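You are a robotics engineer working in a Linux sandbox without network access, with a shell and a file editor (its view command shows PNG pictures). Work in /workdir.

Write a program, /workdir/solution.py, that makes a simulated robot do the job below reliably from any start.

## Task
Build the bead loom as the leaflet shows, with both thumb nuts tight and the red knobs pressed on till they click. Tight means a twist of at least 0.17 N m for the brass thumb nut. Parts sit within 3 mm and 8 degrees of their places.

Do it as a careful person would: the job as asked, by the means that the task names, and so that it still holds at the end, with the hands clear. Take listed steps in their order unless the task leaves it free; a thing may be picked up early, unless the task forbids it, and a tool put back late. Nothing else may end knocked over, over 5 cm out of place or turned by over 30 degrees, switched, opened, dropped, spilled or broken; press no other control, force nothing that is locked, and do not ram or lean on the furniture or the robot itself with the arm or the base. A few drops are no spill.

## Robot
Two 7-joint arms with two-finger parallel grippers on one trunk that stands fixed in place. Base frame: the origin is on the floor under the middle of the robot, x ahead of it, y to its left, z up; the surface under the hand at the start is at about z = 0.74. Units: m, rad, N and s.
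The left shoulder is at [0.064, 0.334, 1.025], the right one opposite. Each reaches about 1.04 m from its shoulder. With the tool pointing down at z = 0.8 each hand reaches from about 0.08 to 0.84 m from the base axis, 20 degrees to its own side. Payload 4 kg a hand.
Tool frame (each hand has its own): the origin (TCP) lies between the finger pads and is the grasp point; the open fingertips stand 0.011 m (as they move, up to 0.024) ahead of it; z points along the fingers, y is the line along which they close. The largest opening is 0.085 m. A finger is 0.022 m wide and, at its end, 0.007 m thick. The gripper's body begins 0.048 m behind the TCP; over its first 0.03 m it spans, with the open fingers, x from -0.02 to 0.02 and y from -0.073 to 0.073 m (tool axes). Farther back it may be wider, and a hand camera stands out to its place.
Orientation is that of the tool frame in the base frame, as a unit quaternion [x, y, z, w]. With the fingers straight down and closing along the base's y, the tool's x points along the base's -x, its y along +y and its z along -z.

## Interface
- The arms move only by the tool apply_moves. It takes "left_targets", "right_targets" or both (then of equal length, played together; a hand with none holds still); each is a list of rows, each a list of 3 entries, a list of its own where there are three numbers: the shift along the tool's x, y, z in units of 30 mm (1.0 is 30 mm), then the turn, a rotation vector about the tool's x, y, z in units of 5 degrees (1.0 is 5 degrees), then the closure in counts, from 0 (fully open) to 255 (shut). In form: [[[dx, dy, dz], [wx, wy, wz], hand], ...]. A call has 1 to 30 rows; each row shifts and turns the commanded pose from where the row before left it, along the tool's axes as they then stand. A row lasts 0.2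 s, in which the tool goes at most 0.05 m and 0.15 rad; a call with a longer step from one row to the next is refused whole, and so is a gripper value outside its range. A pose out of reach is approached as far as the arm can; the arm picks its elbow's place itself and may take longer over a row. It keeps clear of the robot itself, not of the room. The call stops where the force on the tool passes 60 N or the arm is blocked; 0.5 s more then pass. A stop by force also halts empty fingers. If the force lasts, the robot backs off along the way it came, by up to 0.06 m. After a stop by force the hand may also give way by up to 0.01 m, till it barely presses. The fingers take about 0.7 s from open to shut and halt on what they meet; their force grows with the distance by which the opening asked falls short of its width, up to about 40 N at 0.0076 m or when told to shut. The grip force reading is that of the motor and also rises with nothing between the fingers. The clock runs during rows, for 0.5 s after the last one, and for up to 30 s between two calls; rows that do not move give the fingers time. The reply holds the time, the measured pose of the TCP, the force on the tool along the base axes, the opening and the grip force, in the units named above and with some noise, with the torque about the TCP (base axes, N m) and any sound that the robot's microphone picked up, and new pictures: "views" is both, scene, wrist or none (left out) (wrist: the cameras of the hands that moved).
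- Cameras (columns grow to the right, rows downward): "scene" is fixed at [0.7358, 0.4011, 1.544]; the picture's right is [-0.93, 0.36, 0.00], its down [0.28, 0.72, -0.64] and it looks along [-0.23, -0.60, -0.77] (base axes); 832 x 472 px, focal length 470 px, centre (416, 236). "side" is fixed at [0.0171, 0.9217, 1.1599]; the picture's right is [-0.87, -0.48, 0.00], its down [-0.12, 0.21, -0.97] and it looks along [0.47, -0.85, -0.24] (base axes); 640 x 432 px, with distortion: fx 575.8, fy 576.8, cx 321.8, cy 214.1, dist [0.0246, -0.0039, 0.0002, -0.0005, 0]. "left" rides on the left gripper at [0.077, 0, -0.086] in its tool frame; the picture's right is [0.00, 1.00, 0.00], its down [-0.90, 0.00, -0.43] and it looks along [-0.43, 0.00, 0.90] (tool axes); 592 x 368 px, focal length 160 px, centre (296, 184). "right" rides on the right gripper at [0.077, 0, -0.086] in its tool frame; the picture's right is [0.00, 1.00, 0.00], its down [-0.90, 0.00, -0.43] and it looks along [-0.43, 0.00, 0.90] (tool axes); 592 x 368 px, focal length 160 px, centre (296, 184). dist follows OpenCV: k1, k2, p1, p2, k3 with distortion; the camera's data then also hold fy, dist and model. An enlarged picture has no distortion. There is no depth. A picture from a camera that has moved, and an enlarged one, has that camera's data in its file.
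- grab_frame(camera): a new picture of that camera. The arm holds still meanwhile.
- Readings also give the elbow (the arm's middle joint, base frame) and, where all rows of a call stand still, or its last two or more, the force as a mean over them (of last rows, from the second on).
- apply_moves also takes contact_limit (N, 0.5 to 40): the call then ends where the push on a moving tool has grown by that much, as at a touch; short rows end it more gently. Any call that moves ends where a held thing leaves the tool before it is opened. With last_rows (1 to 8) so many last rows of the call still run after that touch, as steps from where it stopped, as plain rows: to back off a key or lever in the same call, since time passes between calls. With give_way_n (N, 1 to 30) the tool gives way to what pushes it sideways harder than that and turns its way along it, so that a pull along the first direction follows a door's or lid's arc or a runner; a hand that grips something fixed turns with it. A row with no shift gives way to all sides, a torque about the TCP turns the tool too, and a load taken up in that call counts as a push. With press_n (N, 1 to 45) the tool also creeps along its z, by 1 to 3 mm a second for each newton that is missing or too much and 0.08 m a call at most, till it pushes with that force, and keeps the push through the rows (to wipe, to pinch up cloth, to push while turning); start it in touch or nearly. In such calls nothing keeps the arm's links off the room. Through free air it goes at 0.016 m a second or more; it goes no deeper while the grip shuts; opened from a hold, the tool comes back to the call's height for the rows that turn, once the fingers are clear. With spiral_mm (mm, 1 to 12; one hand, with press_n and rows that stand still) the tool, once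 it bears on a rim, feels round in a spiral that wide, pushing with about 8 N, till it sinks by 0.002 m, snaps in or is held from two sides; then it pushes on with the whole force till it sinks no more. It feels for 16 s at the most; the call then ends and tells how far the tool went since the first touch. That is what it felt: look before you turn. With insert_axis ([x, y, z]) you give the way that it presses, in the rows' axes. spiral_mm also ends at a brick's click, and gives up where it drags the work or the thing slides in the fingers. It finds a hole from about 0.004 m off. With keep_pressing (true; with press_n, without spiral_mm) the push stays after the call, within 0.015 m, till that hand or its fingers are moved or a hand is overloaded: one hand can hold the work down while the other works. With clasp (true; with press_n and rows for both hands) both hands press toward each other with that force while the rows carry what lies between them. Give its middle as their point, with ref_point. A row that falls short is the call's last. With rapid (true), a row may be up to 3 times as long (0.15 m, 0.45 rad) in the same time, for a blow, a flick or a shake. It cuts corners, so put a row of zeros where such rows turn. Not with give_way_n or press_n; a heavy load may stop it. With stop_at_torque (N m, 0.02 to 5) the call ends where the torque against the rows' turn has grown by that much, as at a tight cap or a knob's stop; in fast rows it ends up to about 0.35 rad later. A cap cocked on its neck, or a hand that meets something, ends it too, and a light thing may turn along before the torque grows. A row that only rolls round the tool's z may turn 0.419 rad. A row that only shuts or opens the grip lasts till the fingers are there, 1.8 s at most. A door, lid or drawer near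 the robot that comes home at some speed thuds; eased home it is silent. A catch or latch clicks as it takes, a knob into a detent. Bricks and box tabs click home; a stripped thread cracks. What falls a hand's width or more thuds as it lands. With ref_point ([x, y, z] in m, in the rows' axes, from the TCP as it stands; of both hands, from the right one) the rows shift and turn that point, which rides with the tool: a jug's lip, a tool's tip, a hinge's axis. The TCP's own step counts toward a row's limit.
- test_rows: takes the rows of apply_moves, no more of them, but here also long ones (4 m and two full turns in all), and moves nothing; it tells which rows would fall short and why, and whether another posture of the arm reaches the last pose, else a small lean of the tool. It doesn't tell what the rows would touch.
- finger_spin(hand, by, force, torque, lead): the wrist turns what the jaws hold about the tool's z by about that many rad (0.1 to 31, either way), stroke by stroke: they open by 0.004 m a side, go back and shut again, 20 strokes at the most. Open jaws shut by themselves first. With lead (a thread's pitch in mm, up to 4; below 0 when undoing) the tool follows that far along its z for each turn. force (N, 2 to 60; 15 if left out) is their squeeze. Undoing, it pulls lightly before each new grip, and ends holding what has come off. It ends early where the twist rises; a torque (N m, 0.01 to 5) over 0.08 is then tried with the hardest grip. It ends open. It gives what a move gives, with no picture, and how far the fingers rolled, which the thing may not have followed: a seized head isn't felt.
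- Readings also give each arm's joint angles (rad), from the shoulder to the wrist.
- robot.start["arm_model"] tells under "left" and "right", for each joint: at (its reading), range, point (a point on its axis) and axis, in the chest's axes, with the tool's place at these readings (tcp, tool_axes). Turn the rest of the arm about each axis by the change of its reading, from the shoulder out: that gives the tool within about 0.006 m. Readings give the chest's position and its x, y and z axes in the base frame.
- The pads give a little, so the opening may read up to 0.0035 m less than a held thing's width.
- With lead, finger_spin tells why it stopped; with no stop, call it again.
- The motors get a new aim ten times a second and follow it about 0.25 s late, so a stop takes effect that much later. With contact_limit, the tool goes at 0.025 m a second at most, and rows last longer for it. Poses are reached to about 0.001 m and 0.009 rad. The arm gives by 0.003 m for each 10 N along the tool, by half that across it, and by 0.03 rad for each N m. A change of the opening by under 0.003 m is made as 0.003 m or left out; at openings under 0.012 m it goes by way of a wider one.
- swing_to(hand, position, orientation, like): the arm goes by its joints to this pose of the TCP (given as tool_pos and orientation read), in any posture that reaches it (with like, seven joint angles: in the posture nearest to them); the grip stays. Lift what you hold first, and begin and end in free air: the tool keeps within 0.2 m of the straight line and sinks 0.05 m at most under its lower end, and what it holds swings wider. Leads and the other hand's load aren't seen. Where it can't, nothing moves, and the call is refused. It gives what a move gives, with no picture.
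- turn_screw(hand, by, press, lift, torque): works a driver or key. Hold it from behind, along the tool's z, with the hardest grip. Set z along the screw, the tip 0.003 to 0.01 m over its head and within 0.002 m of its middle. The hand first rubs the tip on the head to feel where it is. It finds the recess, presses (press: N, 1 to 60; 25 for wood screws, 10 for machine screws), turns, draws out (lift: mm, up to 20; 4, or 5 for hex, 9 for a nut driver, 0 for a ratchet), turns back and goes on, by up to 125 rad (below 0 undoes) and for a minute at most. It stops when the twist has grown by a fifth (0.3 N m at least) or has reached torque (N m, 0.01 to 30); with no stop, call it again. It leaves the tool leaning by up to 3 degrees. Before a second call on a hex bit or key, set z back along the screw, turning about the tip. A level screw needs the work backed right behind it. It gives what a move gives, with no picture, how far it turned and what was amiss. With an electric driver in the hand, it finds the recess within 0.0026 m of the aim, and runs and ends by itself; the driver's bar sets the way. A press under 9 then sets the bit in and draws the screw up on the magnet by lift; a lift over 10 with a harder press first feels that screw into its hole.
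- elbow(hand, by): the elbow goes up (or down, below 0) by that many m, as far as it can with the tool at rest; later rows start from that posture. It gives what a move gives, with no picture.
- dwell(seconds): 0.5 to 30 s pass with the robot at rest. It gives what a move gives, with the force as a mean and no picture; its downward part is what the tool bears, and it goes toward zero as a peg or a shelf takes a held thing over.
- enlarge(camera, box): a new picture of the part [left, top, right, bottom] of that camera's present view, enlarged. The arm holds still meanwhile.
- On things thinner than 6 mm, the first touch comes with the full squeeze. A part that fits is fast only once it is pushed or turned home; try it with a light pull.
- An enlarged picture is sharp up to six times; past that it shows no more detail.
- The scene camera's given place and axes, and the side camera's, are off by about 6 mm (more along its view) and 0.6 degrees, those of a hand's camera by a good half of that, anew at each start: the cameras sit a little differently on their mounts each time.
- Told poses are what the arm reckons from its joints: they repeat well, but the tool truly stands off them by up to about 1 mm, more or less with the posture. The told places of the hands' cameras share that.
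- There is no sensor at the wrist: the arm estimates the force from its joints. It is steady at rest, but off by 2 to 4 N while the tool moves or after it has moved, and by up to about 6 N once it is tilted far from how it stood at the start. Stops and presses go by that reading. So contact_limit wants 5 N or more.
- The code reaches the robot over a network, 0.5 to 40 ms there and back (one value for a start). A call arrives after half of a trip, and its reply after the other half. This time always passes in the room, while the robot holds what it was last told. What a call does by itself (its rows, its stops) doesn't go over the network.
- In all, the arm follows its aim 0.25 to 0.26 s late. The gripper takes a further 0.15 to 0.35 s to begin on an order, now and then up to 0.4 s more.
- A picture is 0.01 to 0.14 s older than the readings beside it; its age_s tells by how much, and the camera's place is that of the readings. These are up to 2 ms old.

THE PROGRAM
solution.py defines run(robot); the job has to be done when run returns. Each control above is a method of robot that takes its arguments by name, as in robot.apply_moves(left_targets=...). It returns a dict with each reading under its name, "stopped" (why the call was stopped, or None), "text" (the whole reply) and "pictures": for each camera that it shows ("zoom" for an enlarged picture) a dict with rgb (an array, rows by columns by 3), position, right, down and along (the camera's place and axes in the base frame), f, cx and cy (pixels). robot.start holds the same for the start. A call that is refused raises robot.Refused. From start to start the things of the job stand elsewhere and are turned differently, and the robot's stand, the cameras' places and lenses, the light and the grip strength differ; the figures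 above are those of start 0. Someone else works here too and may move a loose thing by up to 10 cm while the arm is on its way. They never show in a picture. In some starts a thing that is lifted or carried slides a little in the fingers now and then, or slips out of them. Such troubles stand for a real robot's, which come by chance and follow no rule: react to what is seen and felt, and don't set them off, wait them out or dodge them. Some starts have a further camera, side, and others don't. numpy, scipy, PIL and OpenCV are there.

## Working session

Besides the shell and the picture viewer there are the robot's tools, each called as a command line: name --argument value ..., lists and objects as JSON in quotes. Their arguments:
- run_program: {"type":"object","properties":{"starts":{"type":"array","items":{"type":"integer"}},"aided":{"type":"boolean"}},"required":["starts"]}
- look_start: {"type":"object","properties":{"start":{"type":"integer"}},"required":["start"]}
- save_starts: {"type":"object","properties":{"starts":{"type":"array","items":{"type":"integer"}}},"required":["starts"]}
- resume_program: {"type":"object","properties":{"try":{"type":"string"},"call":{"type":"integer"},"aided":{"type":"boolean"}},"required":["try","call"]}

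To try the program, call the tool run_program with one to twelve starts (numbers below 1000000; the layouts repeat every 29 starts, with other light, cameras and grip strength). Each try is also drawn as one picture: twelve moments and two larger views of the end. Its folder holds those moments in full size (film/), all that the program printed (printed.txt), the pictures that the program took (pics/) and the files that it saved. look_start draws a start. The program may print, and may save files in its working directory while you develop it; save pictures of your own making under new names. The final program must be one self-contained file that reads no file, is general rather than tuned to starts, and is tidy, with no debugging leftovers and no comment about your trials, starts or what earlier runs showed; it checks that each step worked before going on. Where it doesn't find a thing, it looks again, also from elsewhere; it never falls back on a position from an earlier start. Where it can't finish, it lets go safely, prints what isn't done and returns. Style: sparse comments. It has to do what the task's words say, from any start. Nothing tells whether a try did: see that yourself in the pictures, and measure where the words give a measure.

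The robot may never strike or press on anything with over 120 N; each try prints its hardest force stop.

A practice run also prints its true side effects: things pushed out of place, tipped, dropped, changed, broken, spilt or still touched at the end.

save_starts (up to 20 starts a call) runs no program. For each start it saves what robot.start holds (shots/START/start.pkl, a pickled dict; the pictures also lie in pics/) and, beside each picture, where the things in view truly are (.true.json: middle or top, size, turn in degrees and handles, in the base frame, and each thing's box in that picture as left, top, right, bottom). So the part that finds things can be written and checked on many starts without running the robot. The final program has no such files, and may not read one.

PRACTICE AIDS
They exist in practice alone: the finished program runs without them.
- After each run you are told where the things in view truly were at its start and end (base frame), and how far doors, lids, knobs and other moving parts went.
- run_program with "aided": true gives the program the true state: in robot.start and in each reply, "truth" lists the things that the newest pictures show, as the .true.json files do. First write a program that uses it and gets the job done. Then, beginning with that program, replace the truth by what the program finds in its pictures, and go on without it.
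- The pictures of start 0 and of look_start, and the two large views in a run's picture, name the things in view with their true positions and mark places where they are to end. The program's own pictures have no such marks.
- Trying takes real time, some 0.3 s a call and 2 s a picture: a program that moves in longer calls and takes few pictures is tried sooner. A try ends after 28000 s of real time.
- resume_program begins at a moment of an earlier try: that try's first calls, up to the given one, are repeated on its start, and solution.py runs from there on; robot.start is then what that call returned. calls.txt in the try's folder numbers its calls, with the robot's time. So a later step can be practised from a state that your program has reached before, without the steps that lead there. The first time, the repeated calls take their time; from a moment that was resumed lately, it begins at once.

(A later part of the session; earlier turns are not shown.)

```bash
cd /workdir && cat src/i_build.py
```

```text
# ---------------------------------------------------------------- putting together

TIGHT = 0.26
PITCH = 1 * MM
HOLD_DOWN = 7.5 * MM


class Builder(Hands):
    def measure_held(self):
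        """Finds how the part sits in the fingers, where it may have slid."""
        arm, thing = self.right, self.right.load
        pose, pads = arm.pose @ thing.in_hand, arm.pose @ frame((0, 0, 0.014))
        shots = [arm.look(thing.corners(pose), 0.012)]
        near = search(thing.body, pose, shots, sweep(span(1.5, 0.3), span(1.5, 0.3)), about=pads)
        near, share, _ = fit(thing.body, near, shots, (1, 1, 0.15, 3, 1, 10), about=pads)
        slid = search(thing.body, near, shots, sweep(span(8, 0.8), z=span(12, 1), pitch=span(200, 20)), about=pads)
        if norm(thing.corners(slid) - thing.corners(near), axis=1).max() > 1.5 * MM:
            slid, better, _ = fit(thing.body, slid, shots, (3, 1, 3, 3, 30, 10), about=pads)
            near = slid if better > share + 0.1 else near
        thing.in_hand = inv(arm.pose) @ near

    def measure_loom(self, x):
        """Finds the loom again, from the stretch of its upper board round x."""
        arm, board = self.right, self.top_side()
        x = np.clip(x, -0.08, 0.08)
        stretches = [(x - 0.055, x + 0.055)] if abs(x) > 0.05 else [(-0.13, -0.03), (0.03, 0.13)]
        shots = [arm.look(carry(board.pose, list(itertools.product(xs, (-0.028, 0.028), (0.012,)))), 0.01)
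                 for xs in stretches]
        screens, about = self.screens(board), board.pose @ frame((x, 0, 0))
        pose = search(board.body, board.pose, shots, sweep(span(6, 0.75), span(6, 0.75), yaw=span(50, 10)), screens, about)
        pose, share, _ = fit(board.body, pose, shots, (5, 5, 0.15, 0.2, 0.2, 30), screens, about)
        if share < 0.5:
            raise Lost(board)
        self.note(board, pose)

    def sight(self, kind, place):
        """The place in the base frame, from a close look at the hole, bolt or axle that the part has to meet."""
        arm, mouth, pose = self.right, MOUTHS[kind], self.loom.pose @ frame((*place[:2, 3], 0))
        top = SEATS[kind][1] * MM
        spots = [(end * ROLLER[0] * MM, 0, top - 0.03) for end in ENDS] if kind == "plain" else [(0, 0, top)]
        shots = [arm.look(carry(pose, spot), 0.035) for spot in spots]
        screens = [(arm.load.body, arm.pose @ arm.load.in_hand)]
        seen = search(mouth, pose, shots, sweep(span(2, 0.25), span(2, 0.25)), screens)
        seen, share, _ = fit(mouth, seen, shots, (1, 1, 0.01, 0.01, 0.01, 5), screens, reaches=(4, 2))
        return (seen if share > 0.5 else pose) @ inv(pose) @ self.loom.pose @ place

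    def placing(self, place):
        """The held part's seat on the loom, turned so that the hand has the most room there."""
        arm, thing = self.right, self.right.load
        heights = self.heights()
        relief, points = Relief(heights * (heights > place[2, 3] + 0.003)), hand_points(thing.width + 0.01)
        options = []
        for yaw in (0,) if thing.body.slabs else HEADINGS:
            T = self.loom.pose @ place @ flat(0, 0, 0, yaw) @ inv(thing.in_hand)
            if arm.reaches(T) and arm.reaches(shifted(T, UP * (SEATS[thing.kind][1] * MM + 0.01 - place[2, 3]))):
                options.append((0.02 / (relief.room(carry(T, points)) + 1e-4) + 0.1 * arm.twist(T) ** 2
                                + 0.2 * norm(turn_of(T[:3, :3] @ arm.pose[:3, :3].T)), yaw))
        if not options:
            raise Trouble(f"the {thing.name}'s place is out of reach")
        return place @ flat(0, 0, 0, min(options)[1])

    def line_up(self, place):
        """Brings the held part's foot just over its place, and gives that place in the base frame."""
        arm, thing = self.right, self.right.load
        mouth = SEATS[thing.kind][1] * MM - place[2, 3]

        def hand(target, above):
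            return shifted(target, UP * above) @ inv(thing.in_hand)

        high = OVER_ALL - TABLE - place[2, 3]
        over = hand(self.loom.pose @ place, high)
        asides = [end * 0.115 * over[:3, 1] for end in ENDS] if thing.body.slabs else [-0.05 * over[:3, 0]]
        self.travel(arm, min((shifted(over, aside * (1, 1, 0)) for aside in asides),
                             key=lambda T: abs(arm.stretch(T) - 0.45)))
        self.measure_held()
        self.measure_loom(place[0, 3])
        if not thing.body.slabs:
            back = -0.08 * max(0, over[2, 0] + 0.06) * unit(over[:3, 0] * (1, 1, 0))
            arm.go(shifted(hand(self.loom.pose @ place, high), back))
            arm.go(shifted(hand(self.loom.pose @ place, mouth + 0.035), back), 0.02, rest=2)
        target = self.sight(thing.kind, place)
        arm.go(hand(target, mouth + 0.025), 0.02, rest=2)
        self.measure_held()
        tips = [(end * ROLLER[0] * MM, 0, 0) for end in ENDS] if thing.body.slabs else [(0, 0, 0)]
        arm.settle(hand(target, mouth + 0.004), carry(thing.in_hand, tips))
        return target

    def standoff(self, target):
        """How far the held part's underside is above its home, at its highest."""
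        thing = self.right.load
        ends = [(end * ROLLER[0] * MM * len(thing.body.slabs), 0, 0) for end in ENDS]
        return carry(inv(target) @ self.right.pose @ thing.in_hand, ends)[:, 2].max()

    def slide_home(self, target):
        """Lowers the held part in short pushes, and feels round in a spiral wherever it catches."""
        arm, thing = self.right, self.right.load
        near, snags = SEATS[thing.kind][3] * MM, 0
        for _ in range(16):
            left = self.standoff(target)
            if 0.045 < left < 0.1:
                arm.lift(0.01 - left, 0.005, contact_limit=15)
                continue
            arm.lift(-min(left + 0.003, 0.008), 1.2 * MM, rest=1)
            if arm.at[2] - arm.aim[2, 3] < 1.8 * MM and self.standoff(target) > -0.004:
                continue
            arm.unload()
            if self.standoff(target) < near or snags == 3:
                break
            snags += 1
            arm.follow([], 3, press_n=10, spiral_mm=2 + snags, insert_axis=(-arm.aim[2, :3]).tolist())
            if left - self.standoff(target) < 0.002 and snags > 1:
                break
        self.measure_held()
        return self.standoff(target) < near + MM

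    def put_on(self, kind, end):
        arm = self.right
        if not arm.load:
            self.fetch(kind)
        thing, place = arm.load, self.placing(seat(kind, end))
        target = self.line_up(place)
        if not self.slide_home(target):
            arm.lift(SEATS[kind][1] * MM + 0.01 - place[2, 3] - self.standoff(target), 0.003)
            raise Trouble(f"the {thing.name} does not go home")
        thing.seat = place
        self.let_go(arm)
        thing.pose = self.loom.pose @ place
        return thing

    def free_swing(self, nut):
        """The widest range of headings through which the hand can turn the nut."""
        arm, heights = self.right, self.heights()
        relief, points = Relief(heights * (heights > nut.seat[2, 3] + 0.03)), hand_points(nut.width + 0.01)
        headings = arm.bearing(nut.middle) + span(2.35, 0.094)
        free = [relief.room(carry(grasp_pose(nut, heading), points)) >= 0.01 for heading in headings]
        labels, count = ndimage.label(free)
        if not count:
            raise Trouble("the hand has no room to turn the thumb nut")
        widest = headings[labels == 1 + np.bincount(labels)[1:].argmax()]
        return widest[0], widest[-1]

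    def measure_nut(self, nut):
        """Finds the nut on its bolt, and gives its height over the plain side."""
        arm = self.right
        self.measure_loom(nut.seat[0, 3])
        home, shots = self.loom.pose @ nut.seat, [arm.look(nut.corners(), 0.015)]
        pose = search(nut.body, home, shots, sweep(span(1, 0.25), span(1, 0.25), np.arange(-1, 11, 0.3)))
        nut.pose, share, _ = fit(nut.body, pose, shots, (0.5, 0.5, 1, 0.1, 0.1, 0.1))
        return nut.pose[2, 3] - home[2, 3]

    def try_twist(self):
        """Turns the gripped nut on a little, and gives the twist with which it resists."""
        arm = self.right
        arm.follow([], 4)
        idle, loaded = [arm.torque[2]], []
        arm.lift(-HOLD_DOWN, 0.003)
        while len(loaded) < 2 or (len(loaded) < 5 and min(loaded[-2:]) - idle[0] < TIGHT):
            arm.spin(0.035, 0.02, rest=3)
            loaded.append(arm.torque[2])
        arm.follow([arm.pose @ flat(0, 0, 0, -0.005)], 4)
        log('twist', idle, loaded, arm.torque[2], ps(arm.pose), arm.width)
        return np.mean(loaded[-2:]) - np.mean(idle + [arm.torque[2]])

    def turned_along(self, nut):
        """How far the loom has turned with the nut since it was last seen."""
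        board, shots = self.top_side(), [self.right.glance()]
        before, screens = board.pose, self.screens(board)
        pose = search(board.body, before, shots, sweep(span(2, 1), span(2, 1), yaw=np.arange(-1600, 60, 12)),
                      screens, nut.pose)
        self.note(board, fit(board.body, pose, shots, ON_TABLE, screens, nut.pose, (3, 2))[0])
        return wrap(yaw_of(before) - yaw_of(board.pose))

    def stroke(self, nut, angle):
        """Turns the gripped nut near its seat, pressing so that the loom stays put. True once it is tight."""
        arm, axis = self.right, self.right.aim[:2, 3]
        while angle > 0.3:
            start = arm.pose
            arm.follow([frame((*axis, arm.at[2] - HOLD_DOWN), attitude(yaw_of(start)))], 1)
            arm.spin(min(angle - 0.2, 1.5), 0.1, stop_at_torque=TIGHT)
            felt = arm.stopped
            dragged = self.turned_along(nut) > 0.04
            twist = self.try_twist() if felt or dragged else 0
            log('seg', angle, twist, ps(arm.pose), arm.force, ps(self.loom.pose), arm.joints)
            if twist > (0.6 if dragged else 0.85) * TIGHT:
                return True
            angle -= max(wrap(yaw_of(start) - yaw_of(arm.pose)), 0.1)
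        return False

    def tighten(self, nut):
        arm, (last, first) = self.right, self.free_swing(nut)
        nut.pose = shifted(self.loom.pose @ nut.seat, UP * 0.007)
        self.travel(arm, shifted(grasp_pose(nut, first), UP * 0.025))
        arm.jaws(nut.width + 0.01)
        gap, advance, tight = self.measure_nut(nut), PITCH * (first - last) / (2 * np.pi), False
        grip = grasp_pose(nut, first)
        for count in range(1, int(0.012 / advance)):
            drift = grasp_pose(nut, first)[:3, 3] - grip[:3, 3]
            grip = shifted(grip, drift if norm(drift[:2]) > 2.5 * MM else UP * drift[2])
            arm.go(shifted(grip, UP * MM), 0.006, rest=1)
            arm.jaws(0)
            if abs(arm.width - nut.width) > 0.004:
                raise Trouble("the thumb nut is not on its bolt")
            if gap - advance > 0.7 * MM:
                arm.lift(-HOLD_DOWN / 2, 0.003)
                arm.spin(first - last, 0.3)
            else:
                tight = self.stroke(nut, first - last)
            log('stroke', gap, ps(arm.pose), arm.force, arm.joints)
            arm.unload()
            arm.jaws(nut.width + 0.01)
            arm.spin(0.1 - (first + 0.1 - yaw_of(arm.aim)) % (2 * np.pi), 0.41)
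            gap, nut.pose = gap - advance, shifted(nut.pose, -UP * np.clip(gap, 0, advance))
            if tight or count % 3 == 0:
                arm.lift(0.025, 0.01, rest=2)
                gap = self.measure_nut(nut)
            if tight and gap < 1.2 * MM:
                return
        raise Trouble("the thumb nut does not get tight")

    def press_on(self, knob, clicks):
        """Presses the knob with the shut fingers, unless it has clicked already."""
        arm = self.right
        if arm.clicks > clicks:
            return
        home = self.fingertips_on(carry(knob.pose, UP * knob.height))
        self.travel(arm, shifted(home, UP * 0.04))
        arm.jaws(0)
        arm.go(shifted(home, UP * 0.007), 0.01, rest=1)
        arm.press(53, 0.012, until=lambda: log('press', arm.at[2] - home[2, 3], arm.force) or arm.clicks > clicks)
        arm.go(shifted(home, UP * 0.04), 0.006)
        if arm.clicks == clicks:
            self.measure_loom(knob.seat[0, 3])
            raise Trouble("the knob does not click")

    def recover(self, trouble):
        """Gets the hands clear after a trouble, and finds what went astray."""
        lost = getattr(trouble, "thing", None)
        for arm in (self.left, self.right):
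            if arm.load and isinstance(trouble, Slipped):
                lost, lost.pose = arm.load, arm.pose @ arm.load.in_hand
                arm.load = lost.in_hand = None
            elif not arm.load and arm.closure == 255 and arm.width > 0.005:
                arm.unload()
                arm.jaws(arm.width + 0.01)
        self.busy.lift(np.clip(OVER_ALL + 0.02 - self.busy.at[2], 0, 0.1), 0.01)
        if lost:
            self.find(lost)

    def persist(self, action, *arguments, tries=6):
        trouble = None
        for _ in range(tries):
            try:
                if trouble:
                    self.recover(trouble)
                return action(*arguments)
            except (Trouble, self.robot.Refused) as error:
                trouble = error
        raise Trouble(str(trouble))

    def prepare(self):
        for shift in (0.0, 0.03, -0.03):
            try:
                return self.take_stock(shift)
            except Trouble as error:
                trouble = error
        raise trouble

    def step(self, kind, end):
        clicks = self.right.clicks
        thing = self.persist(self.put_on, kind, end)
        if kind == "nut":
            self.persist(self.tighten, thing, tries=3)
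        if kind == "knob":
            self.persist(self.press_on, thing, clicks, tries=3)

    def build(self):
        self.prepare()
        for kind, end in STEPS:
            self.step(kind, end)
        self.park(self.right)


def run(robot):
    Builder(robot).build()
```

```bash
cd /workdir && cat src/c_survey.py src/d_fit.py
```

```text
def ramp(v, zero, one):
    return np.clip((v - zero) / (one - zero), 0, 1)


def likeness(rgb, white, material):
    """0 to 1: how much a colour looks like the material, given the table's colour."""
    c = np.log((rgb + 4) / (white + 4))
    warm, yellow, light = c[..., 0] - c[..., 1], c[..., 1] - c[..., 2], c[..., 0]
    tint = np.hypot(warm, yellow)
    if material == "table":
        return ramp(tint, 0.13, 0.07) * ramp(light, -0.6, -0.35)
    if material == "black":
        return ramp(tint, 0.22, 0.12) * ramp(light, -0.35, -0.65)
    if material == "steel":
        return ramp(tint, 0.2, 0.1)
    if material == "red":
        return ramp(warm - yellow, 0.15, 0.4)
    brass = ramp(yellow - warm, 0.2, 0.36)
    if material == "brass":
        return np.maximum(brass, ramp(light + 0.5 * yellow, 0.05, 0.15) * ramp(warm, 0.06, 0.03))
    wood = ramp(yellow, 0.08, 0.18) * ramp(warm - yellow, 0.15, 0.03) * ramp(warm, -0.02, 0.04) * (1 - brass)
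    if material == "wood":
        return wood
    dark = ramp(warm - 0.2 * light, 0.22, 0.3)
    return wood * (dark if material == "oak" else 1 - dark)


# ---------------------------------------------------------------- the table from above

CELL = 2.5 * MM
CORNER = np.array([0.15, -0.9])
GRID = (380, 520)
GRID_MAP = np.array([[0, CELL, CORNER[0]], [CELL, 0, CORNER[1]], [0, 0, 1]])
GRID_XY = CORNER + CELL * np.stack(np.indices(GRID), -1)


def cell(P):
    ij = np.clip(np.rint((np.asarray(P)[..., :2] - CORNER) / CELL), 0, np.array(GRID) - 1).astype(int)
    return ij[..., 0], ij[..., 1]


def box_distance(xy, centre, yaw, length, width):
    local = (xy - centre[:2]) @ turn(UP * yaw)[:2, :2]
    out = np.abs(local) - (length / 2, width / 2)
    return norm(np.maximum(out, 0), axis=-1) + np.minimum(out.max(-1), 0)


def table_colour(shot):
    spots = np.concatenate([GRID_XY[70:240:4, 60:420:4], np.full((43, 90, 1), TABLE)], -1)
    uv = shot.project(spots.reshape(-1, 3))
    uv = uv[shot.shows(uv)]
    return np.median(shot.colours(uv), 0) if len(uv) > 200 else shot.arm.white


def backdrop(shot, white):
    """The table's colour as it varies over the picture."""
    weight = (likeness(shot.smooth, white, "table") * shot.clear)[..., None]
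    mean = cv2.blur(np.dstack([shot.smooth * weight, weight]), (int(0.3 * shot.f),) * 2)
    return (mean[..., :3] + 0.02 * white) / (mean[..., 3:] + 0.02)


def peaks(score, least, apart):
    score, found = score.copy(), []
    while score.max() > least and len(found) < 8:
        at = np.unravel_index(score.argmax(), score.shape)
        found.append((float(score[at]), at))
        score[norm(GRID_XY - GRID_XY[at], axis=-1) < apart] = -9
    return found


class Survey:
    """Pictures of the table, merged on a grid."""

    def __init__(self, shots, white=None):
        self.shots = shots
        self.whites = [table_colour(s) if white is None else white for s in shots]
        self.kept = {}

    def mosaic(self, material, height):
        if material not in self.kept:
            self.kept[material] = [
                np.dstack([likeness(s.smooth, backdrop(s, white), material) * s.clear, s.clear]).astype(np.float32)
                for s, white in zip(self.shots, self.whites)]
        total = np.zeros(GRID + (2,))
        for shot, layer in zip(self.shots, self.kept[material]):
            seen = cv2.warpPerspective(layer, shot.level_map(TABLE + height) @ GRID_MAP, GRID[::-1],
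                                       flags=cv2.INTER_LINEAR | cv2.WARP_INVERSE_MAP)
            drop = shot.eye[2] - TABLE - height
            away = GRID_XY - shot.eye[:2]
            ahead = away @ shot.pose[:2, 2] - drop * shot.pose[2, 2] > 0.02
            total += seen * (ahead / (1 + (away ** 2).sum(-1) / drop ** 2) ** 3)[..., None]
        return (total[..., 0] / (total[..., 1] + 0.002)).astype(np.float32)

    @staticmethod
    def match(inside, around, distance):
        core, rim = distance < -1 * MM, (distance > 6 * MM) & (distance < 12 * MM)
        return (cv2.filter2D(inside, -1, (core / core.sum()).astype(np.float32))
                * cv2.filter2D(around, -1, (rim / rim.sum()).astype(np.float32)))

    def rounds(self, material, radius, height):
        """Round things with bare table about them: (score, pose), best first."""
        patch = CELL * (np.stack(np.indices((31, 31)), -1) - 15)
        inside = self.mosaic(material, 0.7 * height)
        score = self.match(inside, self.mosaic("table", 0.5 * height) * (1 - inside), norm(patch, axis=-1) - radius)
        return [(s, flat(*GRID_XY[at], TABLE)) for s, at in peaks(score, 0.15, 0.02)]

    def bars(self, material, length, width, height):
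        """Oblong things: (score, pose), best first."""
        inside = self.mosaic(material, height)
        half = int((length / 2 + 0.02) / CELL)
        patch = CELL * (np.stack(np.indices((2 * half + 1,) * 2), -1) - half)
        yaws = np.arange(0, np.pi, 0.009 / length)
        scores = np.array([self.match(inside, 1 - inside, box_distance(patch, np.zeros(2), yaw, length, width))
                           for yaw in yaws])
        return [(s, flat(*GRID_XY[at], TABLE, yaws[scores[:, at[0], at[1]].argmax()]))
                for s, at in peaks(scores.max(0), 0.35, 0.06)]

    def refine(self, body, pose, screens=()):
        """A rough pose made exact, and the share of the body's outline that the nearest pictures show there."""
        shots = sorted(self.shots, key=lambda shot: norm(shot.eye - pose[:3, 3]))[:4]
        yaws = span(45, 15) if body.slabs else (0,)
        pose = search(body, pose, shots, sweep(span(8, 1), span(8, 1), yaw=yaws), screens)
        return fit(body, pose, shots, ON_TABLE, screens, reaches=(3, 2))[:2]

    def heights(self):
        """Height of whatever stands on the table, by matching each picture with its neighbours."""
        top = min(s.eye[2] for s in self.shots)
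        levels = top - 1 / np.linspace(1 / (top - TABLE + 0.02), 1 / (top - TABLE - 0.22), 80)
        grey = [np.log(s.smooth.mean(2) + 30) for s in self.shots]
        detail = [g - cv2.GaussianBlur(g, (0, 0), 3) for g in grey]
        clear = [cv2.erode(s.clear, np.ones((13, 13), np.uint8)) for s in self.shots]
        detail = [d * c for d, c in zip(detail, clear)]
        clouds = []
        for i, shot in enumerate(self.shots):
            power = cv2.blur(detail[i] ** 2, (9, 9))
            on_table = shot.on_level(np.stack(np.indices(power.shape)[::-1], -1), TABLE)[..., 0] > 0.3
            at = np.nonzero((power > 0.012 ** 2) & (np.abs(detail[i]) > 0.015) & on_table)
            agree = []
            for z in levels:
                both = []
                for j in range(max(0, i - 2), min(len(self.shots), i + 3)):
                    if j != i:
                        other = cv2.warpPerspective(
                            detail[j], self.shots[j].level_map(z) @ inv(shot.level_map(z)), tuple(shot.size),
                            flags=cv2.INTER_LINEAR | cv2.WARP_INVERSE_MAP)
                        both.append(2 * cv2.blur(other * detail[i], (9, 9))[at]
                                    / (power[at] + cv2.blur(other ** 2, (9, 9))[at]))
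                agree.append(np.sort(both, 0)[-2:].mean(0))
            agree = np.array(agree)
            best = agree.argmax(0)
            rival = np.where(np.abs(np.arange(len(levels))[:, None] - best) > 5, agree, -1).max(0)
            sure = (agree.max(0) > 0.72) & (agree.max(0) > rival + 0.1)
            clouds.append(shot.on_level(np.stack(at[::-1], -1)[sure], levels[best[sure]]))
        heights = np.zeros(GRID, np.float32)
        trees = [cKDTree(cloud) for cloud in clouds]
        for cloud in clouds:
            cloud = cloud[cloud[:, 2] > TABLE + 0.008]
            support = sum(np.minimum(t.query_ball_point(cloud, 0.008, return_length=True), 3) for t in trees)
            cloud = cloud[support >= 8]
            np.maximum.at(heights, cell(cloud), cloud[:, 2] - TABLE)
        return heights


# ---------------------------------------------------------------- shapes and edge fitting

ON_TABLE = (5, 5, 0.15, 0.3, 0.3, 30)


class Body:
    """A part made of upright cylinders (x, y, r, z0, z1, material), slabs (length, width, z0, z1, material)
    and holes (x, y, r, z, material). Given in mm, with the origin under its middle."""

    def __init__(self, cylinders=(), slabs=(), holes=()):
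        self.cylinders, self.slabs, self.holes = (
            [tuple(v * MM for v in item[:-1]) + item[-1:] for item in items] for items in (cylinders, slabs, holes))

    def hides(self, eye, P):
        """Which points lie behind the body, seen from the eye."""
        ray = P - eye
        ray[np.abs(ray) < 1e-9] = 1e-9
        hidden = np.zeros(len(P), bool)
        slack = 0.15 * MM

        def between(axis, low, high):
            return np.sort([(low + slack - eye[axis]) / ray[:, axis], (high - slack - eye[axis]) / ray[:, axis]], 0)

        for x, y, r, z0, z1, _ in self.cylinders:
            start = eye[:2] - (x, y)
            a, b = (ray[:, :2] ** 2).sum(1), ray[:, :2] @ start
            root = np.sqrt(np.maximum(b * b - a * (start @ start - (r - slack) ** 2), 0))
            enter, leave = between(2, z0, z1)
            hidden |= np.maximum(enter, (-b - root) / a).clip(0) < np.minimum(leave, (root - b) / a).clip(None, 1)
        for length, width, z0, z1, _ in self.slabs:
            spans = np.array([between(0, -length / 2, length / 2), between(1, -width / 2, width / 2),
                              between(2, z0, z1)])
            hidden |= spans[:, 0].max(0).clip(0) < spans[:, 1].min(0).clip(None, 1)
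        return hidden

    def outline(self, eye):
        """Visible edge points with their tangents, the way out of the material, and the material."""
        edges = []

        def add(P, along, out, material):
            edges.append((P, np.broadcast_to(along, P.shape), np.broadcast_to(out, P.shape),
                          np.full(len(P), material)))

        def spokes(r):
            angle = np.linspace(0, 2 * np.pi, int(24 + r / (0.25 * MM)), endpoint=False)
            return np.stack([np.cos(angle), np.sin(angle), 0 * angle], 1)

        for x, y, r, z0, z1, material in self.cylinders:
            out = spokes(r)
            P = out * r + (x, y, 0)
            facing = ((eye - P) * out).sum(1) > 0
            for z, keep in ((z1, facing != (eye[2] > z1)), (z0, facing != (eye[2] < z0))):
                add(P[keep] + UP * z, np.cross(UP, out[keep]), out[keep] + UP * np.sign(2 * z - z0 - z1), material)
            away = np.array([eye[0] - x, eye[1] - y, 0])
            if norm(away) > r:
                steep = norm(away) / norm(eye - (x, y, z1))
                heights = np.linspace(z0, z1, int((z1 - z0) * steep / (0.8 * MM)) + 2)[1:-1]
                for side in (-1, 1):
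                    out = turn(UP * side * np.arccos(r / norm(away))) @ unit(away)
                    add(out * r + (x, y, 0) + heights[:, None] * UP, UP, out, material)
        for length, width, z0, z1, material in self.slabs:
            for out in np.array([(1.0, 0, 0), (-1, 0, 0), (0, 1, 0), (0, -1, 0)]):
                reach, span = (length / 2, width / 2) if out[0] else (width / 2, length / 2)
                along = np.cross(UP, out)
                steps = np.linspace(7 * MM - span, span - 7 * MM, 24 if out[0] else int(span / (1.5 * MM)))
                P = out * reach + steps[:, None] * along
                add(P + UP * z1, along, out, material)
                if eye @ out - reach > 0.25 * (eye[2] - z1):
                    add(P[::3] + UP * z0, along, out, material)
        for x, y, r, z, material in self.holes:
            out = spokes(r)
            add(out * r + (x, y, z), np.cross(UP, out), -out, material)
        P, along, out, material = (np.concatenate(column) for column in zip(*edges))
        seen = ~self.hides(eye, P)
        return P[seen], along[seen], out[seen], material[seen]


class Trace:
    """A body's outline at some pose in one shot. screens: (body, pose) of what may stand in front of it."""

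    def __init__(self, shot, body, pose, screens=()):
        P, along, out, material = body.outline(carry(inv(pose), shot.eye))
        uv = shot.project(carry(pose, P))
        tangent = unit(shot.project(carry(pose, P + 1e-5 * along)) - uv)
        normal = tangent[:, ::-1] * (1, -1)
        normal *= np.sign(((shot.project(carry(pose, P + 1e-5 * out)) - uv) * normal).sum(1))[:, None]
        seen = shot.shows(uv, 6)
        for screen, at in screens:
            seen &= ~screen.hides(carry(inv(at), shot.eye), carry(inv(at) @ pose, P))
        self.shot, self.P, self.uv = shot, P[seen], uv[seen]
        self.normal, self.material = normal[seen], material[seen]

    def fitting(self, colours):
        match = np.zeros(colours.shape[:-1])
        for material in set(self.material):
            own = self.material == material
            match[own] = likeness(colours[own], self.shot.arm.white, material)
        return match

    def rate(self, poses):
        """Summed edge evidence for each of the poses."""
        view = inv(self.shot.pose) @ poses
        uv = self.shot.pixels(np.einsum("kij,nj->nki", view[:, :3, :3], self.P) + view[:, :3, 3])
        inner, outer = (self.shot.smooth[at[..., 1], at[..., 0]] for at in (
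            np.clip(np.rint(uv + side * 2.2 * self.normal[:, None]), 0, self.shot.size - 1).astype(int)
            for side in (-1, 1)))
        contrast = norm(inner - outer, axis=-1)
        return (contrast / (contrast + 20) * (0.3 + 0.7 * self.fitting(inner))).sum(0)

    def snap(self, reach):
        """Finds the picture's edge within reach pixels of each outline point."""
        steps = np.arange(-reach - 2.5, reach + 2.51, 0.5)
        profile = self.shot.colours(self.uv[:, None] + steps[:, None] * self.normal[:, None])
        slope = norm(profile[:, 6:-2] - profile[:, 2:-6], axis=-1)
        left, mid, right = slope[:, :-2], slope[:, 1:-1], slope[:, 2:]
        steps = steps[5:-5]
        merit = (mid / (mid + 15) * (0.4 + 0.6 * self.fitting(profile[:, :-10]))
                 * (1 - 0.4 * (steps / reach) ** 2) * ((mid >= left) & (mid > right) & (mid > 4)))
        at = np.arange(len(merit)), merit.argmax(1)
        fine = 0.25 * (right[at] - left[at]) / np.maximum(2 * mid[at] - left[at] - right[at], 1e-3)
        self.edge = self.uv + (steps[at[1]] + fine.clip(-0.25, 0.25))[:, None] * self.normal
        self.weight = (merit[at] > 0) * mid[at] / (mid[at] + 8)
        return self

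    def miss(self, pose):
        return ((self.shot.project(carry(pose, self.P)) - self.edge) * self.normal).sum(1)


def solve(miss, weight, x, spread, width):
    """Robust least squares; x is held to zero by the given spreads."""
    for _ in range(5):
        r = miss(x)
        J = np.stack([(miss(x + d) - r) / 1e-6 for d in 1e-6 * np.eye(len(x))], 1) * spread
        w = weight * np.maximum(1 - (r / width) ** 2, 0) ** 2
        x = x - spread * np.linalg.solve(J.T @ (J * w[:, None]) + np.eye(len(x)), J.T @ (w * r) + x / spread)
    return x


def search(body, pose, shots, steps, screens=(), about=None):
    """The best of the poses that the steps lead to: shifts and turns in the frame about, else in the body's."""
    about = pose if about is None else about
    poses = np.tile(np.eye(4), (len(steps), 1, 1))
    poses[:, :3, 3], poses[:, :3, :3] = steps[:, :3], turn(steps[:, 3:])
    poses = about @ poses @ inv(about) @ pose
    traces = [Trace(shot, body, pose, screens) for shot in shots]
    score = np.concatenate([sum(t.rate(poses[i:i + 500]) for t in traces) for i in range(0, len(poses), 500)])
    return poses[score.argmax()] if score.any() else pose


def span(reach, pitch):
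    return np.arange(-reach, reach + pitch / 2, pitch)


def sweep(x=(0,), y=(0,), z=(0,), roll=(0,), pitch=(0,), yaw=(0,)):
    """All combinations of these shifts (mm) and turns (mrad)."""
    return np.array(list(itertools.product(x, y, z, roll, pitch, yaw))) * MM


def fit(body, pose, shots, spread, screens=(), about=None, reaches=(6, 3, 2)):
    """Draws the body's outline onto the edges. Gives the pose, the share of the outline found, the traces."""
    about = pose if about is None else about
    x, spread, rest = np.zeros(6), np.asarray(spread) * MM, inv(about) @ pose
    for reach in reaches:
        traces = [Trace(shot, body, nudged(about, x) @ rest, screens) for shot in shots]
        traces = [t.snap(reach) for t in traces if len(t.P) > 8]
        if not traces:
            return pose, 0.0, []

        def miss(step):
            at = nudged(about, step) @ rest
            return np.concatenate([t.miss(at) for t in traces])

        weight = np.concatenate([t.weight for t in traces])
        x = solve(miss, weight, x, spread, 1.2 * reach)
    slack = max(1, 0.2 * MM * shots[0].f / norm(shots[0].eye - about[:3, 3]))
    return nudged(about, x) @ rest, float(np.mean((np.abs(miss(x)) < slack) * ramp(weight, 0.35, 0.55))), traces


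def fit_mount(arm, pose, traces):
    """Finds where the camera truly sits on the hand, from one board seen from many sides."""
    def miss(x):
        arm.mount = nudged(np.eye(4), x[:6])
        at = nudged(pose, x[6:])
        return np.concatenate([t.miss(at) for t in traces])

    weight = np.concatenate([t.weight * (np.abs(t.miss(t.own)) < 1) for t in traces])
    x = np.zeros(12)
    for width in (200, 30, 8):
        x = solve(miss, 0.02 * weight, x, np.array([3, 3, 5, 6, 6, 6, 20, 20, 1, 0.3, 0.3, 50]) * MM, width)
    return nudged(pose, x[6:]), float(np.percentile(np.abs(miss(x))[weight > 0], 90))
```

```bash
cd /workdir && cat dev/harness.py dev/t.py tmp/ed.py tmp/load.py tmp/st.py tmp/brief.py tmp/lay.py; ls runs | tail -30; df -h /workdir | tail -1; du -sh runs
```

```text
# ================= DEV HARNESS
import pickle, time, traceback, functools, sys
_FITS = []
np.set_printoptions(suppress=True, linewidth=200, precision=2)
_LOG = open('log.txt', 'w'); _N = [0]; _D = [0]; _T0 = time.time(); _IND = [0]; _SUM = []; _LOST = [0]
def log(*a):
    print(f'[{_N[0]}]' + ' ' * _IND[0], *a, file=_LOG, flush=True)
def ps(T):
    return f'{(T[:3,3]*1000).round(1)} yaw {np.degrees(yaw_of(T)):.1f} ax {(T[:2,2]*1000).round(0)}'
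class _Rob:
    def __init__(s, r): s._r = r; s.start = r.start; s.Refused = r.Refused; s.truth = []
    def __getattr__(s, k):
        if k.startswith('_'): raise AttributeError(k)
        def f(**kw):
            _N[0] += 1
            r = getattr(s._r, k)(**kw)
            if r.get('truth'): s.truth = r['truth']
            if k not in ('enlarge', 'grab_frame'):
                side = 'left' if 'left_targets' in kw else 'right'
                ex = [l for l in r['text'].split('\n') if not l.startswith(('left_', 'right_', 'chest', 'time')) and 'joints allow' not in l and 'stops so far' not in l]
                opt = {a: b for a, b in kw.items() if 'targets' not in a and 'axis' not in a}
                if (ex and k != 'elbow') or r['stopped']:
                    log('  >', k, opt, ex, 't', r.get('time'), r.get(side + '_tool_pos'), 'F', r.get(side + '_wrist_force'), 'T', r.get(side + '_ft_torque'), 'w', r.get(side + '_grip_width'))
            return r
        return f
_fit = fit
def fit(body, pose, shots, spread, screens=(), about=None, reaches=(6, 3, 2)):
    out = _fit(body, pose, shots, spread, screens, about, reaches)
    _FITS.append(dict(n=_D[0], call=_N[0], kind=next((k for k, b in BODIES.items() if b is body), 'x'), start=pose, pose=out[0], share=out[1], by=sys._getframe(1).f_code.co_name,
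                      shots=[dict(f=s.f, centre=s.centre, told=s.told, tool=s.tool, width=s.width, mount=s.arm.mount, white=s.arm.white, jpg=cv2.imencode('.jpg', s.rgb.astype(np.uint8), [1, 97, cv2.IMWRITE_JPEG_SAMPLING_FACTOR, cv2.IMWRITE_JPEG_SAMPLING_FACTOR_444])[1]) for s in shots]))
    name = next((k for k, b in BODIES.items() if b is body), 'x')
    d = inv(pose) @ out[0]
    log('fit', name, f'#{_D[0]} share {out[1]:.2f} n', sum(len(t.P) for t in out[2]), ps(out[0]), 'd', d[:3, 3] * 1000, (turn_of(d[:3, :3]) * 1000).round(0))
    ims = []
    for s in shots:
        im = cv2.resize(s.rgb.astype(np.uint8), None, fx=2, fy=2, interpolation=cv2.INTER_CUBIC)
        for t in out[2]:
            if t.shot is s:
                for u, m, w in zip(s.project(carry(out[0], t.P)), t.miss(out[0]), t.weight):
                    cv2.circle(im, tuple(int(v) for v in (u + .5) * 2), 1, (0, 255, 0) if abs(m) < 1 and w > .45 else (255, 0, 255), -1)
        ims.append(im)
    cv2.imwrite(f'dbg_{_D[0]:03d}_{name}_c{_N[0]}.jpg', np.vstack(ims)[..., ::-1], [1, 80]); _D[0] += 1
    return out
def _short(a):
    if isinstance(a, Thing): return a.kind + str((a.pose[:3, 3] * 1000).round(0))
    if isinstance(a, Arm): return a.side
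    if isinstance(a, np.ndarray): return ps(a) if a.shape == (4, 4) else '..'
    if isinstance(a, (tuple, list)): return '(' + ','.join(_short(x) for x in a[:6]) + ')'
    if isinstance(a, float): return f'{a:.4g}'
    return str(a)[:30]
def _wrap(cls, name):
    f = getattr(cls, name)
    def g(self, *a, **k):
        log(name, *[_short(x) for x in a]); _IND[0] += 1
        try:
            r = f(self, *a, **k)
        except Trouble as e:
            if not hasattr(e, 'seen'):
                e.seen = 1; _LOST[0] += name == 'find'; log('!!!', type(e).__name__, e); _SUM.append(f'{_N[0]}:{name}:{str(e)[:60]}')
            if _LOST[0] > 0: raise RuntimeError('abort')
            raise
        finally: _IND[0] -= 1
        if name == 'settle':
            log(' miss', ((carry(a[0], a[1]) - carry(self.pose, a[1])) * 1000).round(2).tolist(), 'rot', (turn_of(a[0][:3, :3] @ self.pose[:3, :3].T) * 1000).round(0), 'F', self.force)
        elif name in ('measure_held', 'pick') and self.busy.load:
            log(' in_hand', ps(self.busy.load.in_hand), 'w', self.busy.width)
        elif name == 'calibrate':
            log(' mount', self.right.mount[:3, 3] * 1000, turn_of(self.right.mount[:3, :3]) * 1000)
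        elif r is not None: log(' ->', _short(r))
        if name == 'take_stock':
            for t in self.things: log('   ', t.kind, ps(t.pose))
        if name in ('prepare', 'put_on', 'step', 'fetch'): _save(self, name)
        return r
    setattr(cls, name, g)
def _save(b, name):
    th = b.things
    ix = lambda t: th.index(t) if t in th else None
    st = {k: v for k, v in vars(b).items() if not isinstance(v, (Arm, Thing)) and k not in ('things', 'robot') and not callable(v)}
    st['scenery'] = st['scenery'].astype(np.float16)
    import gzip
    pickle.dump(dict(st=st, things=[{k: (ix(v) if k == 'rack' else v) for k, v in vars(t).items() if k != 'body'} for t in th], loom=ix(b.loom), busy=b.busy.side,
        arms={a.side: {k: (ix(v) if k == 'load' else v) for k, v in vars(a).items() if k != 'robot'} for a in (b.left, b.right)}), gzip.open(f'state_{_N[0]:04d}_{name}.pkl', 'wb'))
def restore(robot, path):
    import gzip, glob
    path = sorted(glob.glob(path))[-1]
    d = pickle.load(gzip.open(path)); b = Builder.__new__(Builder); vars(b).update(d['st']); b.scenery = b.scenery.astype(np.float32); b.robot = robot
    b.things = [Thing(t['kind'], t['pose']) for t in d['things']]
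    for t, s in zip(b.things, d['things']):
        vars(t).update(s); t.rack = None if s['rack'] is None else b.things[s['rack']]
        t.width, t.height, t.grip = SIZES[t.kind]
    b.loom = b.things[d['loom']]
    for k, v in d['arms'].items():
        a = Arm.__new__(Arm); vars(a).update(v); a.robot = robot; setattr(b, k, a); a.load = None if a.load is None else b.things[a.load]
    b.busy = getattr(b, d['busy'])
    _N[0] = int(path.split('state_')[1][:4])
    return b
for _n, _f in list((n, c) for c in Builder.__mro__[:-1] for n, f in vars(c).items() if callable(f) and not isinstance(f, staticmethod)):
    if _n not in ('__init__', 'loose', 'heights', 'screens', 'build', 'standoff', 'travel', 'note', 'top_side', 'persist', 'best_grasp', 'free_spots', 'guesses', 'set_scenery'): _wrap(_f, _n)
_wrap(Arm, 'settle')
_run = run
def main(robot): _run(robot)
def run(robot):
    try: main(_Rob(robot))
    except Exception: log(traceback.format_exc()); print(traceback.format_exc().strip().split('\n')[-1][-100:])
    pickle.dump(_FITS, open('fits.pkl', 'wb'))
    print('real', round(time.time() - _T0), 's;', _SUM)
def main(robot):
    b = restore(robot, '/workdir/runs/019_start0/state_0478_step.pkl'); arm = b.right
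    arm.read(robot.start); b.left.read(robot.start)
    n = b.loose('nut')[0]; n.pose = flat(.368, .098, TABLE); b.scenery[n.footprint() < .03] = 0
    log('X q', arm.joints)
    try: arm.raise_elbow()
    except Exception as e: log('X', e)
    log('X q', arm.joints, ps(arm.pose), ps(arm.aim))
    for k, e in STEPS[-5:]: b.step(k, e); log('X q', arm.joints)
    b.park(arm)
def edit(p,*pairs):
    p='/workdir/'+p; s=open(p).read()
    for a,b in pairs:
        assert s.count(a)==1,(p,a,s.count(a)); s=s.replace(a,b)
    open(p,'w').write(s)
def between(p,a,b,new):
    p='/workdir/'+p; s=open(p).read(); i=s.index(a); j=s.index(b,i+1) if b else len(s)
    open(p,'w').write(s[:i]+new+s[j:])
import glob,pickle,sys,time
sys.path.append('/workdir/tmp')
from tile import tile
for f in sorted(glob.glob('/workdir/src/[a-y]_*.py')): exec(compile(open(f).read(),f,'exec'))
np.set_printoptions(suppress=True,linewidth=200,precision=3)
class FA:
    def __init__(s): s.mount=np.eye(4);s.calibrated=False;s.width=0.0852;s.white=np.ones(3)
def loadsv(f):
    V,T,C=pickle.load(open(f,'rb'));a=FA();S=[];Z=[]
    for p,R,q,c in V: a.pose=frame(p,R);S.append(Shot(c,a))
    for p,R,q,c,zs in C: a.pose=frame(p,R);Z.append([Shot(z,a) for z in zs])
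    return a,S,T,Z
import json
def runshots(run, kind='right', first=1, count=14):
    st=pickle.load(open('/workdir/shots/0/start.pkl','rb')); p=st['pictures']['right']
    a=FA(); a.pose=frame(st['right_tool_pos'],Rotation.from_quat(st['right_orientation']).as_matrix()); a.white=np.full(3,190.)
    cam=inv(a.pose)@Shot(p,a).told; S=[]
    for f in sorted(glob.glob(f'/workdir/runs/{run}/pics/*_{kind}.json'),key=lambda f:int(f.split('/')[-1].split('_')[0]))[first:first+count]:
        c=json.load(open(f)); c['rgb']=cv2.imread(f[:-4]+'png')[...,::-1]
        a.pose=Shot(c,a).told@inv(cam); S.append(Shot(c,a))
    return a,S
def fitshots(rec):
    S=[]
    for d in rec['shots']:
        a=FA(); a.mount,a.white,a.width,a.pose,a.calibrated=d['mount'],d['white'],d['width'],d['tool'],True
        T=d['told']; S.append(Shot(dict(rgb=cv2.imdecode(d['jpg'],1),f=d['f'],cx=d['centre'][0]+.5,cy=d['centre'][1]+.5,position=T[:3,3],right=T[:3,0],down=T[:3,1],along=T[:3,2]),a))
    return S
exec(open('/workdir/tmp/load.py').read())
import gzip
_h=open('/workdir/dev/harness.py').read()
_N=[0]
exec(_h[_h.index('def restore'):_h.index('for _n, _f in list')])
exec(_h[_h.index('def ps'):_h.index('class _Rob')])
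import sys,re
for r in sys.argv[1:]:
    out=[]; last=None
    for l in open(f'/workdir/runs/{r}/log.txt'):
        m=re.match(r'\[(\d+)\] +(.*)',l)
        if not m: continue
        t=m[2]
        if t.startswith('step '): out.append(f'\n  {m[1]} {t[5:].strip()}:')
        elif not out: continue
        elif t.startswith('fit bolted'):
            p=re.search(r'\[ *(\S+) +(\S+) .*?\] yaw (\S+)',t); p=[float(p[i]) for i in (1,2,3)]
            if last: out.append('loom(%.1f,%.1f,%.1f)'%tuple(a-b for a,b in zip(p,last)))
            last=p
        elif 'since the first touch' in t: out.append('spiral'+str([round(float(v)*1000,1) for v in re.search(r'touch: \[(.*?)\]',t)[1].split(',')]).replace(' ',''))
        elif 'spiral' in t: out.append('spiral?')
        elif t.startswith('!!!'): out.append(t[:50].strip())
        elif 'heard' in t: out.append(re.search(r"heard: (.*?)'",t)[1])
        elif t.startswith('in_hand'):
            p=re.search(r'\[ *(\S+) +(\S+) +(\S+) *\] yaw \S+ ax \[ *(\S+) +(\S+) *\]',t); p=[float(p[i]) for i in (1,2,3,4,5)]
            if ih and (abs(p[0]-ih[0])>1.2 or abs(p[2]-ih[2])>1.2): out.append('slid(%.1f,%.1f,%.0f)'%(p[0]-ih[0],p[2]-ih[2],p[3]-ih[3]))
            ih=p
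        elif t.startswith('pick '): ih=None
        elif t.startswith(('ferry','drag')): out.append(t.split()[0])
        elif t.startswith('seg') and float(t.split()[2]): out.append('tw%.2f'%float(t.split()[2]))
        elif 'out of reach' in t: out.append('REACH')
    print(r,re.sub(r'\n  \d+ \w+ -?\d:(?= \n|$)','',' '.join(out)).replace('\n ',' |'))
import json,glob,numpy as np,cv2,collections
from PIL import Image
def truth(i):
    T={}
    for f in glob.glob(f'/workdir/shots/{i}/pics/*.true.json'):
        for t in json.load(open(f))['things']:
            c=t.get('centre') or t.get('top')
            T[(t['name'],tuple(c))]=t
    return list(T.values())
if __name__=='__main__':
    ims=[];sz=collections.defaultdict(set)
    for i in range(29):
        T=truth(i)
        im=np.full((300,400,3),255,np.uint8)
        P=lambda x,y:(int((0.45-y)*330),int((1.05-x)*330))
        for x in (0.2,0.4,0.6,0.8,1.0): cv2.line(im,P(x,1),P(x,-1),(220,220,220))
        for y in (-0.6,-0.4,-0.2,0,0.2,0.4): cv2.line(im,P(0,y),P(2,y),(220,220,220) if y else (150,150,150))
        for t in T:
            sz[t['name']].add((tuple(t['size']),tuple(t.get('foot_top_z',[]))))
            c=t['centre'];a=np.radians(t['yaw']);s=t['size']
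            col={'red roller knob':(255,0,0),'brass thumb nut':(220,180,0),'black ratchet disc':(0,0,0),'bolted loom side':(0,0,255),'plain loom side':(0,160,0),'warp roller':(255,0,255)}.get(t['name'],(130,130,130))
            pts=[P(c[0]+u*s[0]/2*np.cos(a)-v*s[1]/2*np.sin(a),c[1]+u*s[0]/2*np.sin(a)+v*s[1]/2*np.cos(a)) for u,v in((1,1),(1,-1),(-1,-1),(-1,1))]
            cv2.polylines(im,[np.array(pts)],True,col,1+(s[0]<0.04))
            if 'side' in t['name']:
                cv2.line(im,P(*c[:2]),P(c[0]-0.05*np.sin(a),c[1]+0.05*np.cos(a)),col)
        print(i,[(t['name'][:5],t['centre'][:2],t['yaw']) for t in T if 'loom side' in t['name']], collections.Counter(t['name'][:9] for t in T if t['name'].split()[0] in('red','brass','black','warp')).values())
        cv2.putText(im,str(i),(5,20),0,0.7,(0,0,0),2);cv2.rectangle(im,(0,0),(399,299),(0,0,0))
        ims.append(im)
    ims.append(ims[0]*0)
    Image.fromarray(np.vstack([np.hstack(ims[j:j+5]) for j in range(0,30,5)])).save('tmp/lay.png')
    for k,v in sz.items(): print(k,v)
008_start26
008_start4
008_start49
008_start53
008_start6
009_start23
010_start23
011_start23
012_start23
013_start23
014_start23
015_start23
016_start23
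017_start23
018_start23
019_start0
019_start4
020_start0
021_start0
022_start0
023_start1
023_start10
023_start2
023_start22
023_start28
023_start3
023_start5
023_start7
023_start8
023_start9
/dev/vda        252G  3.0G   79G   4% /
1.5G	runs
```

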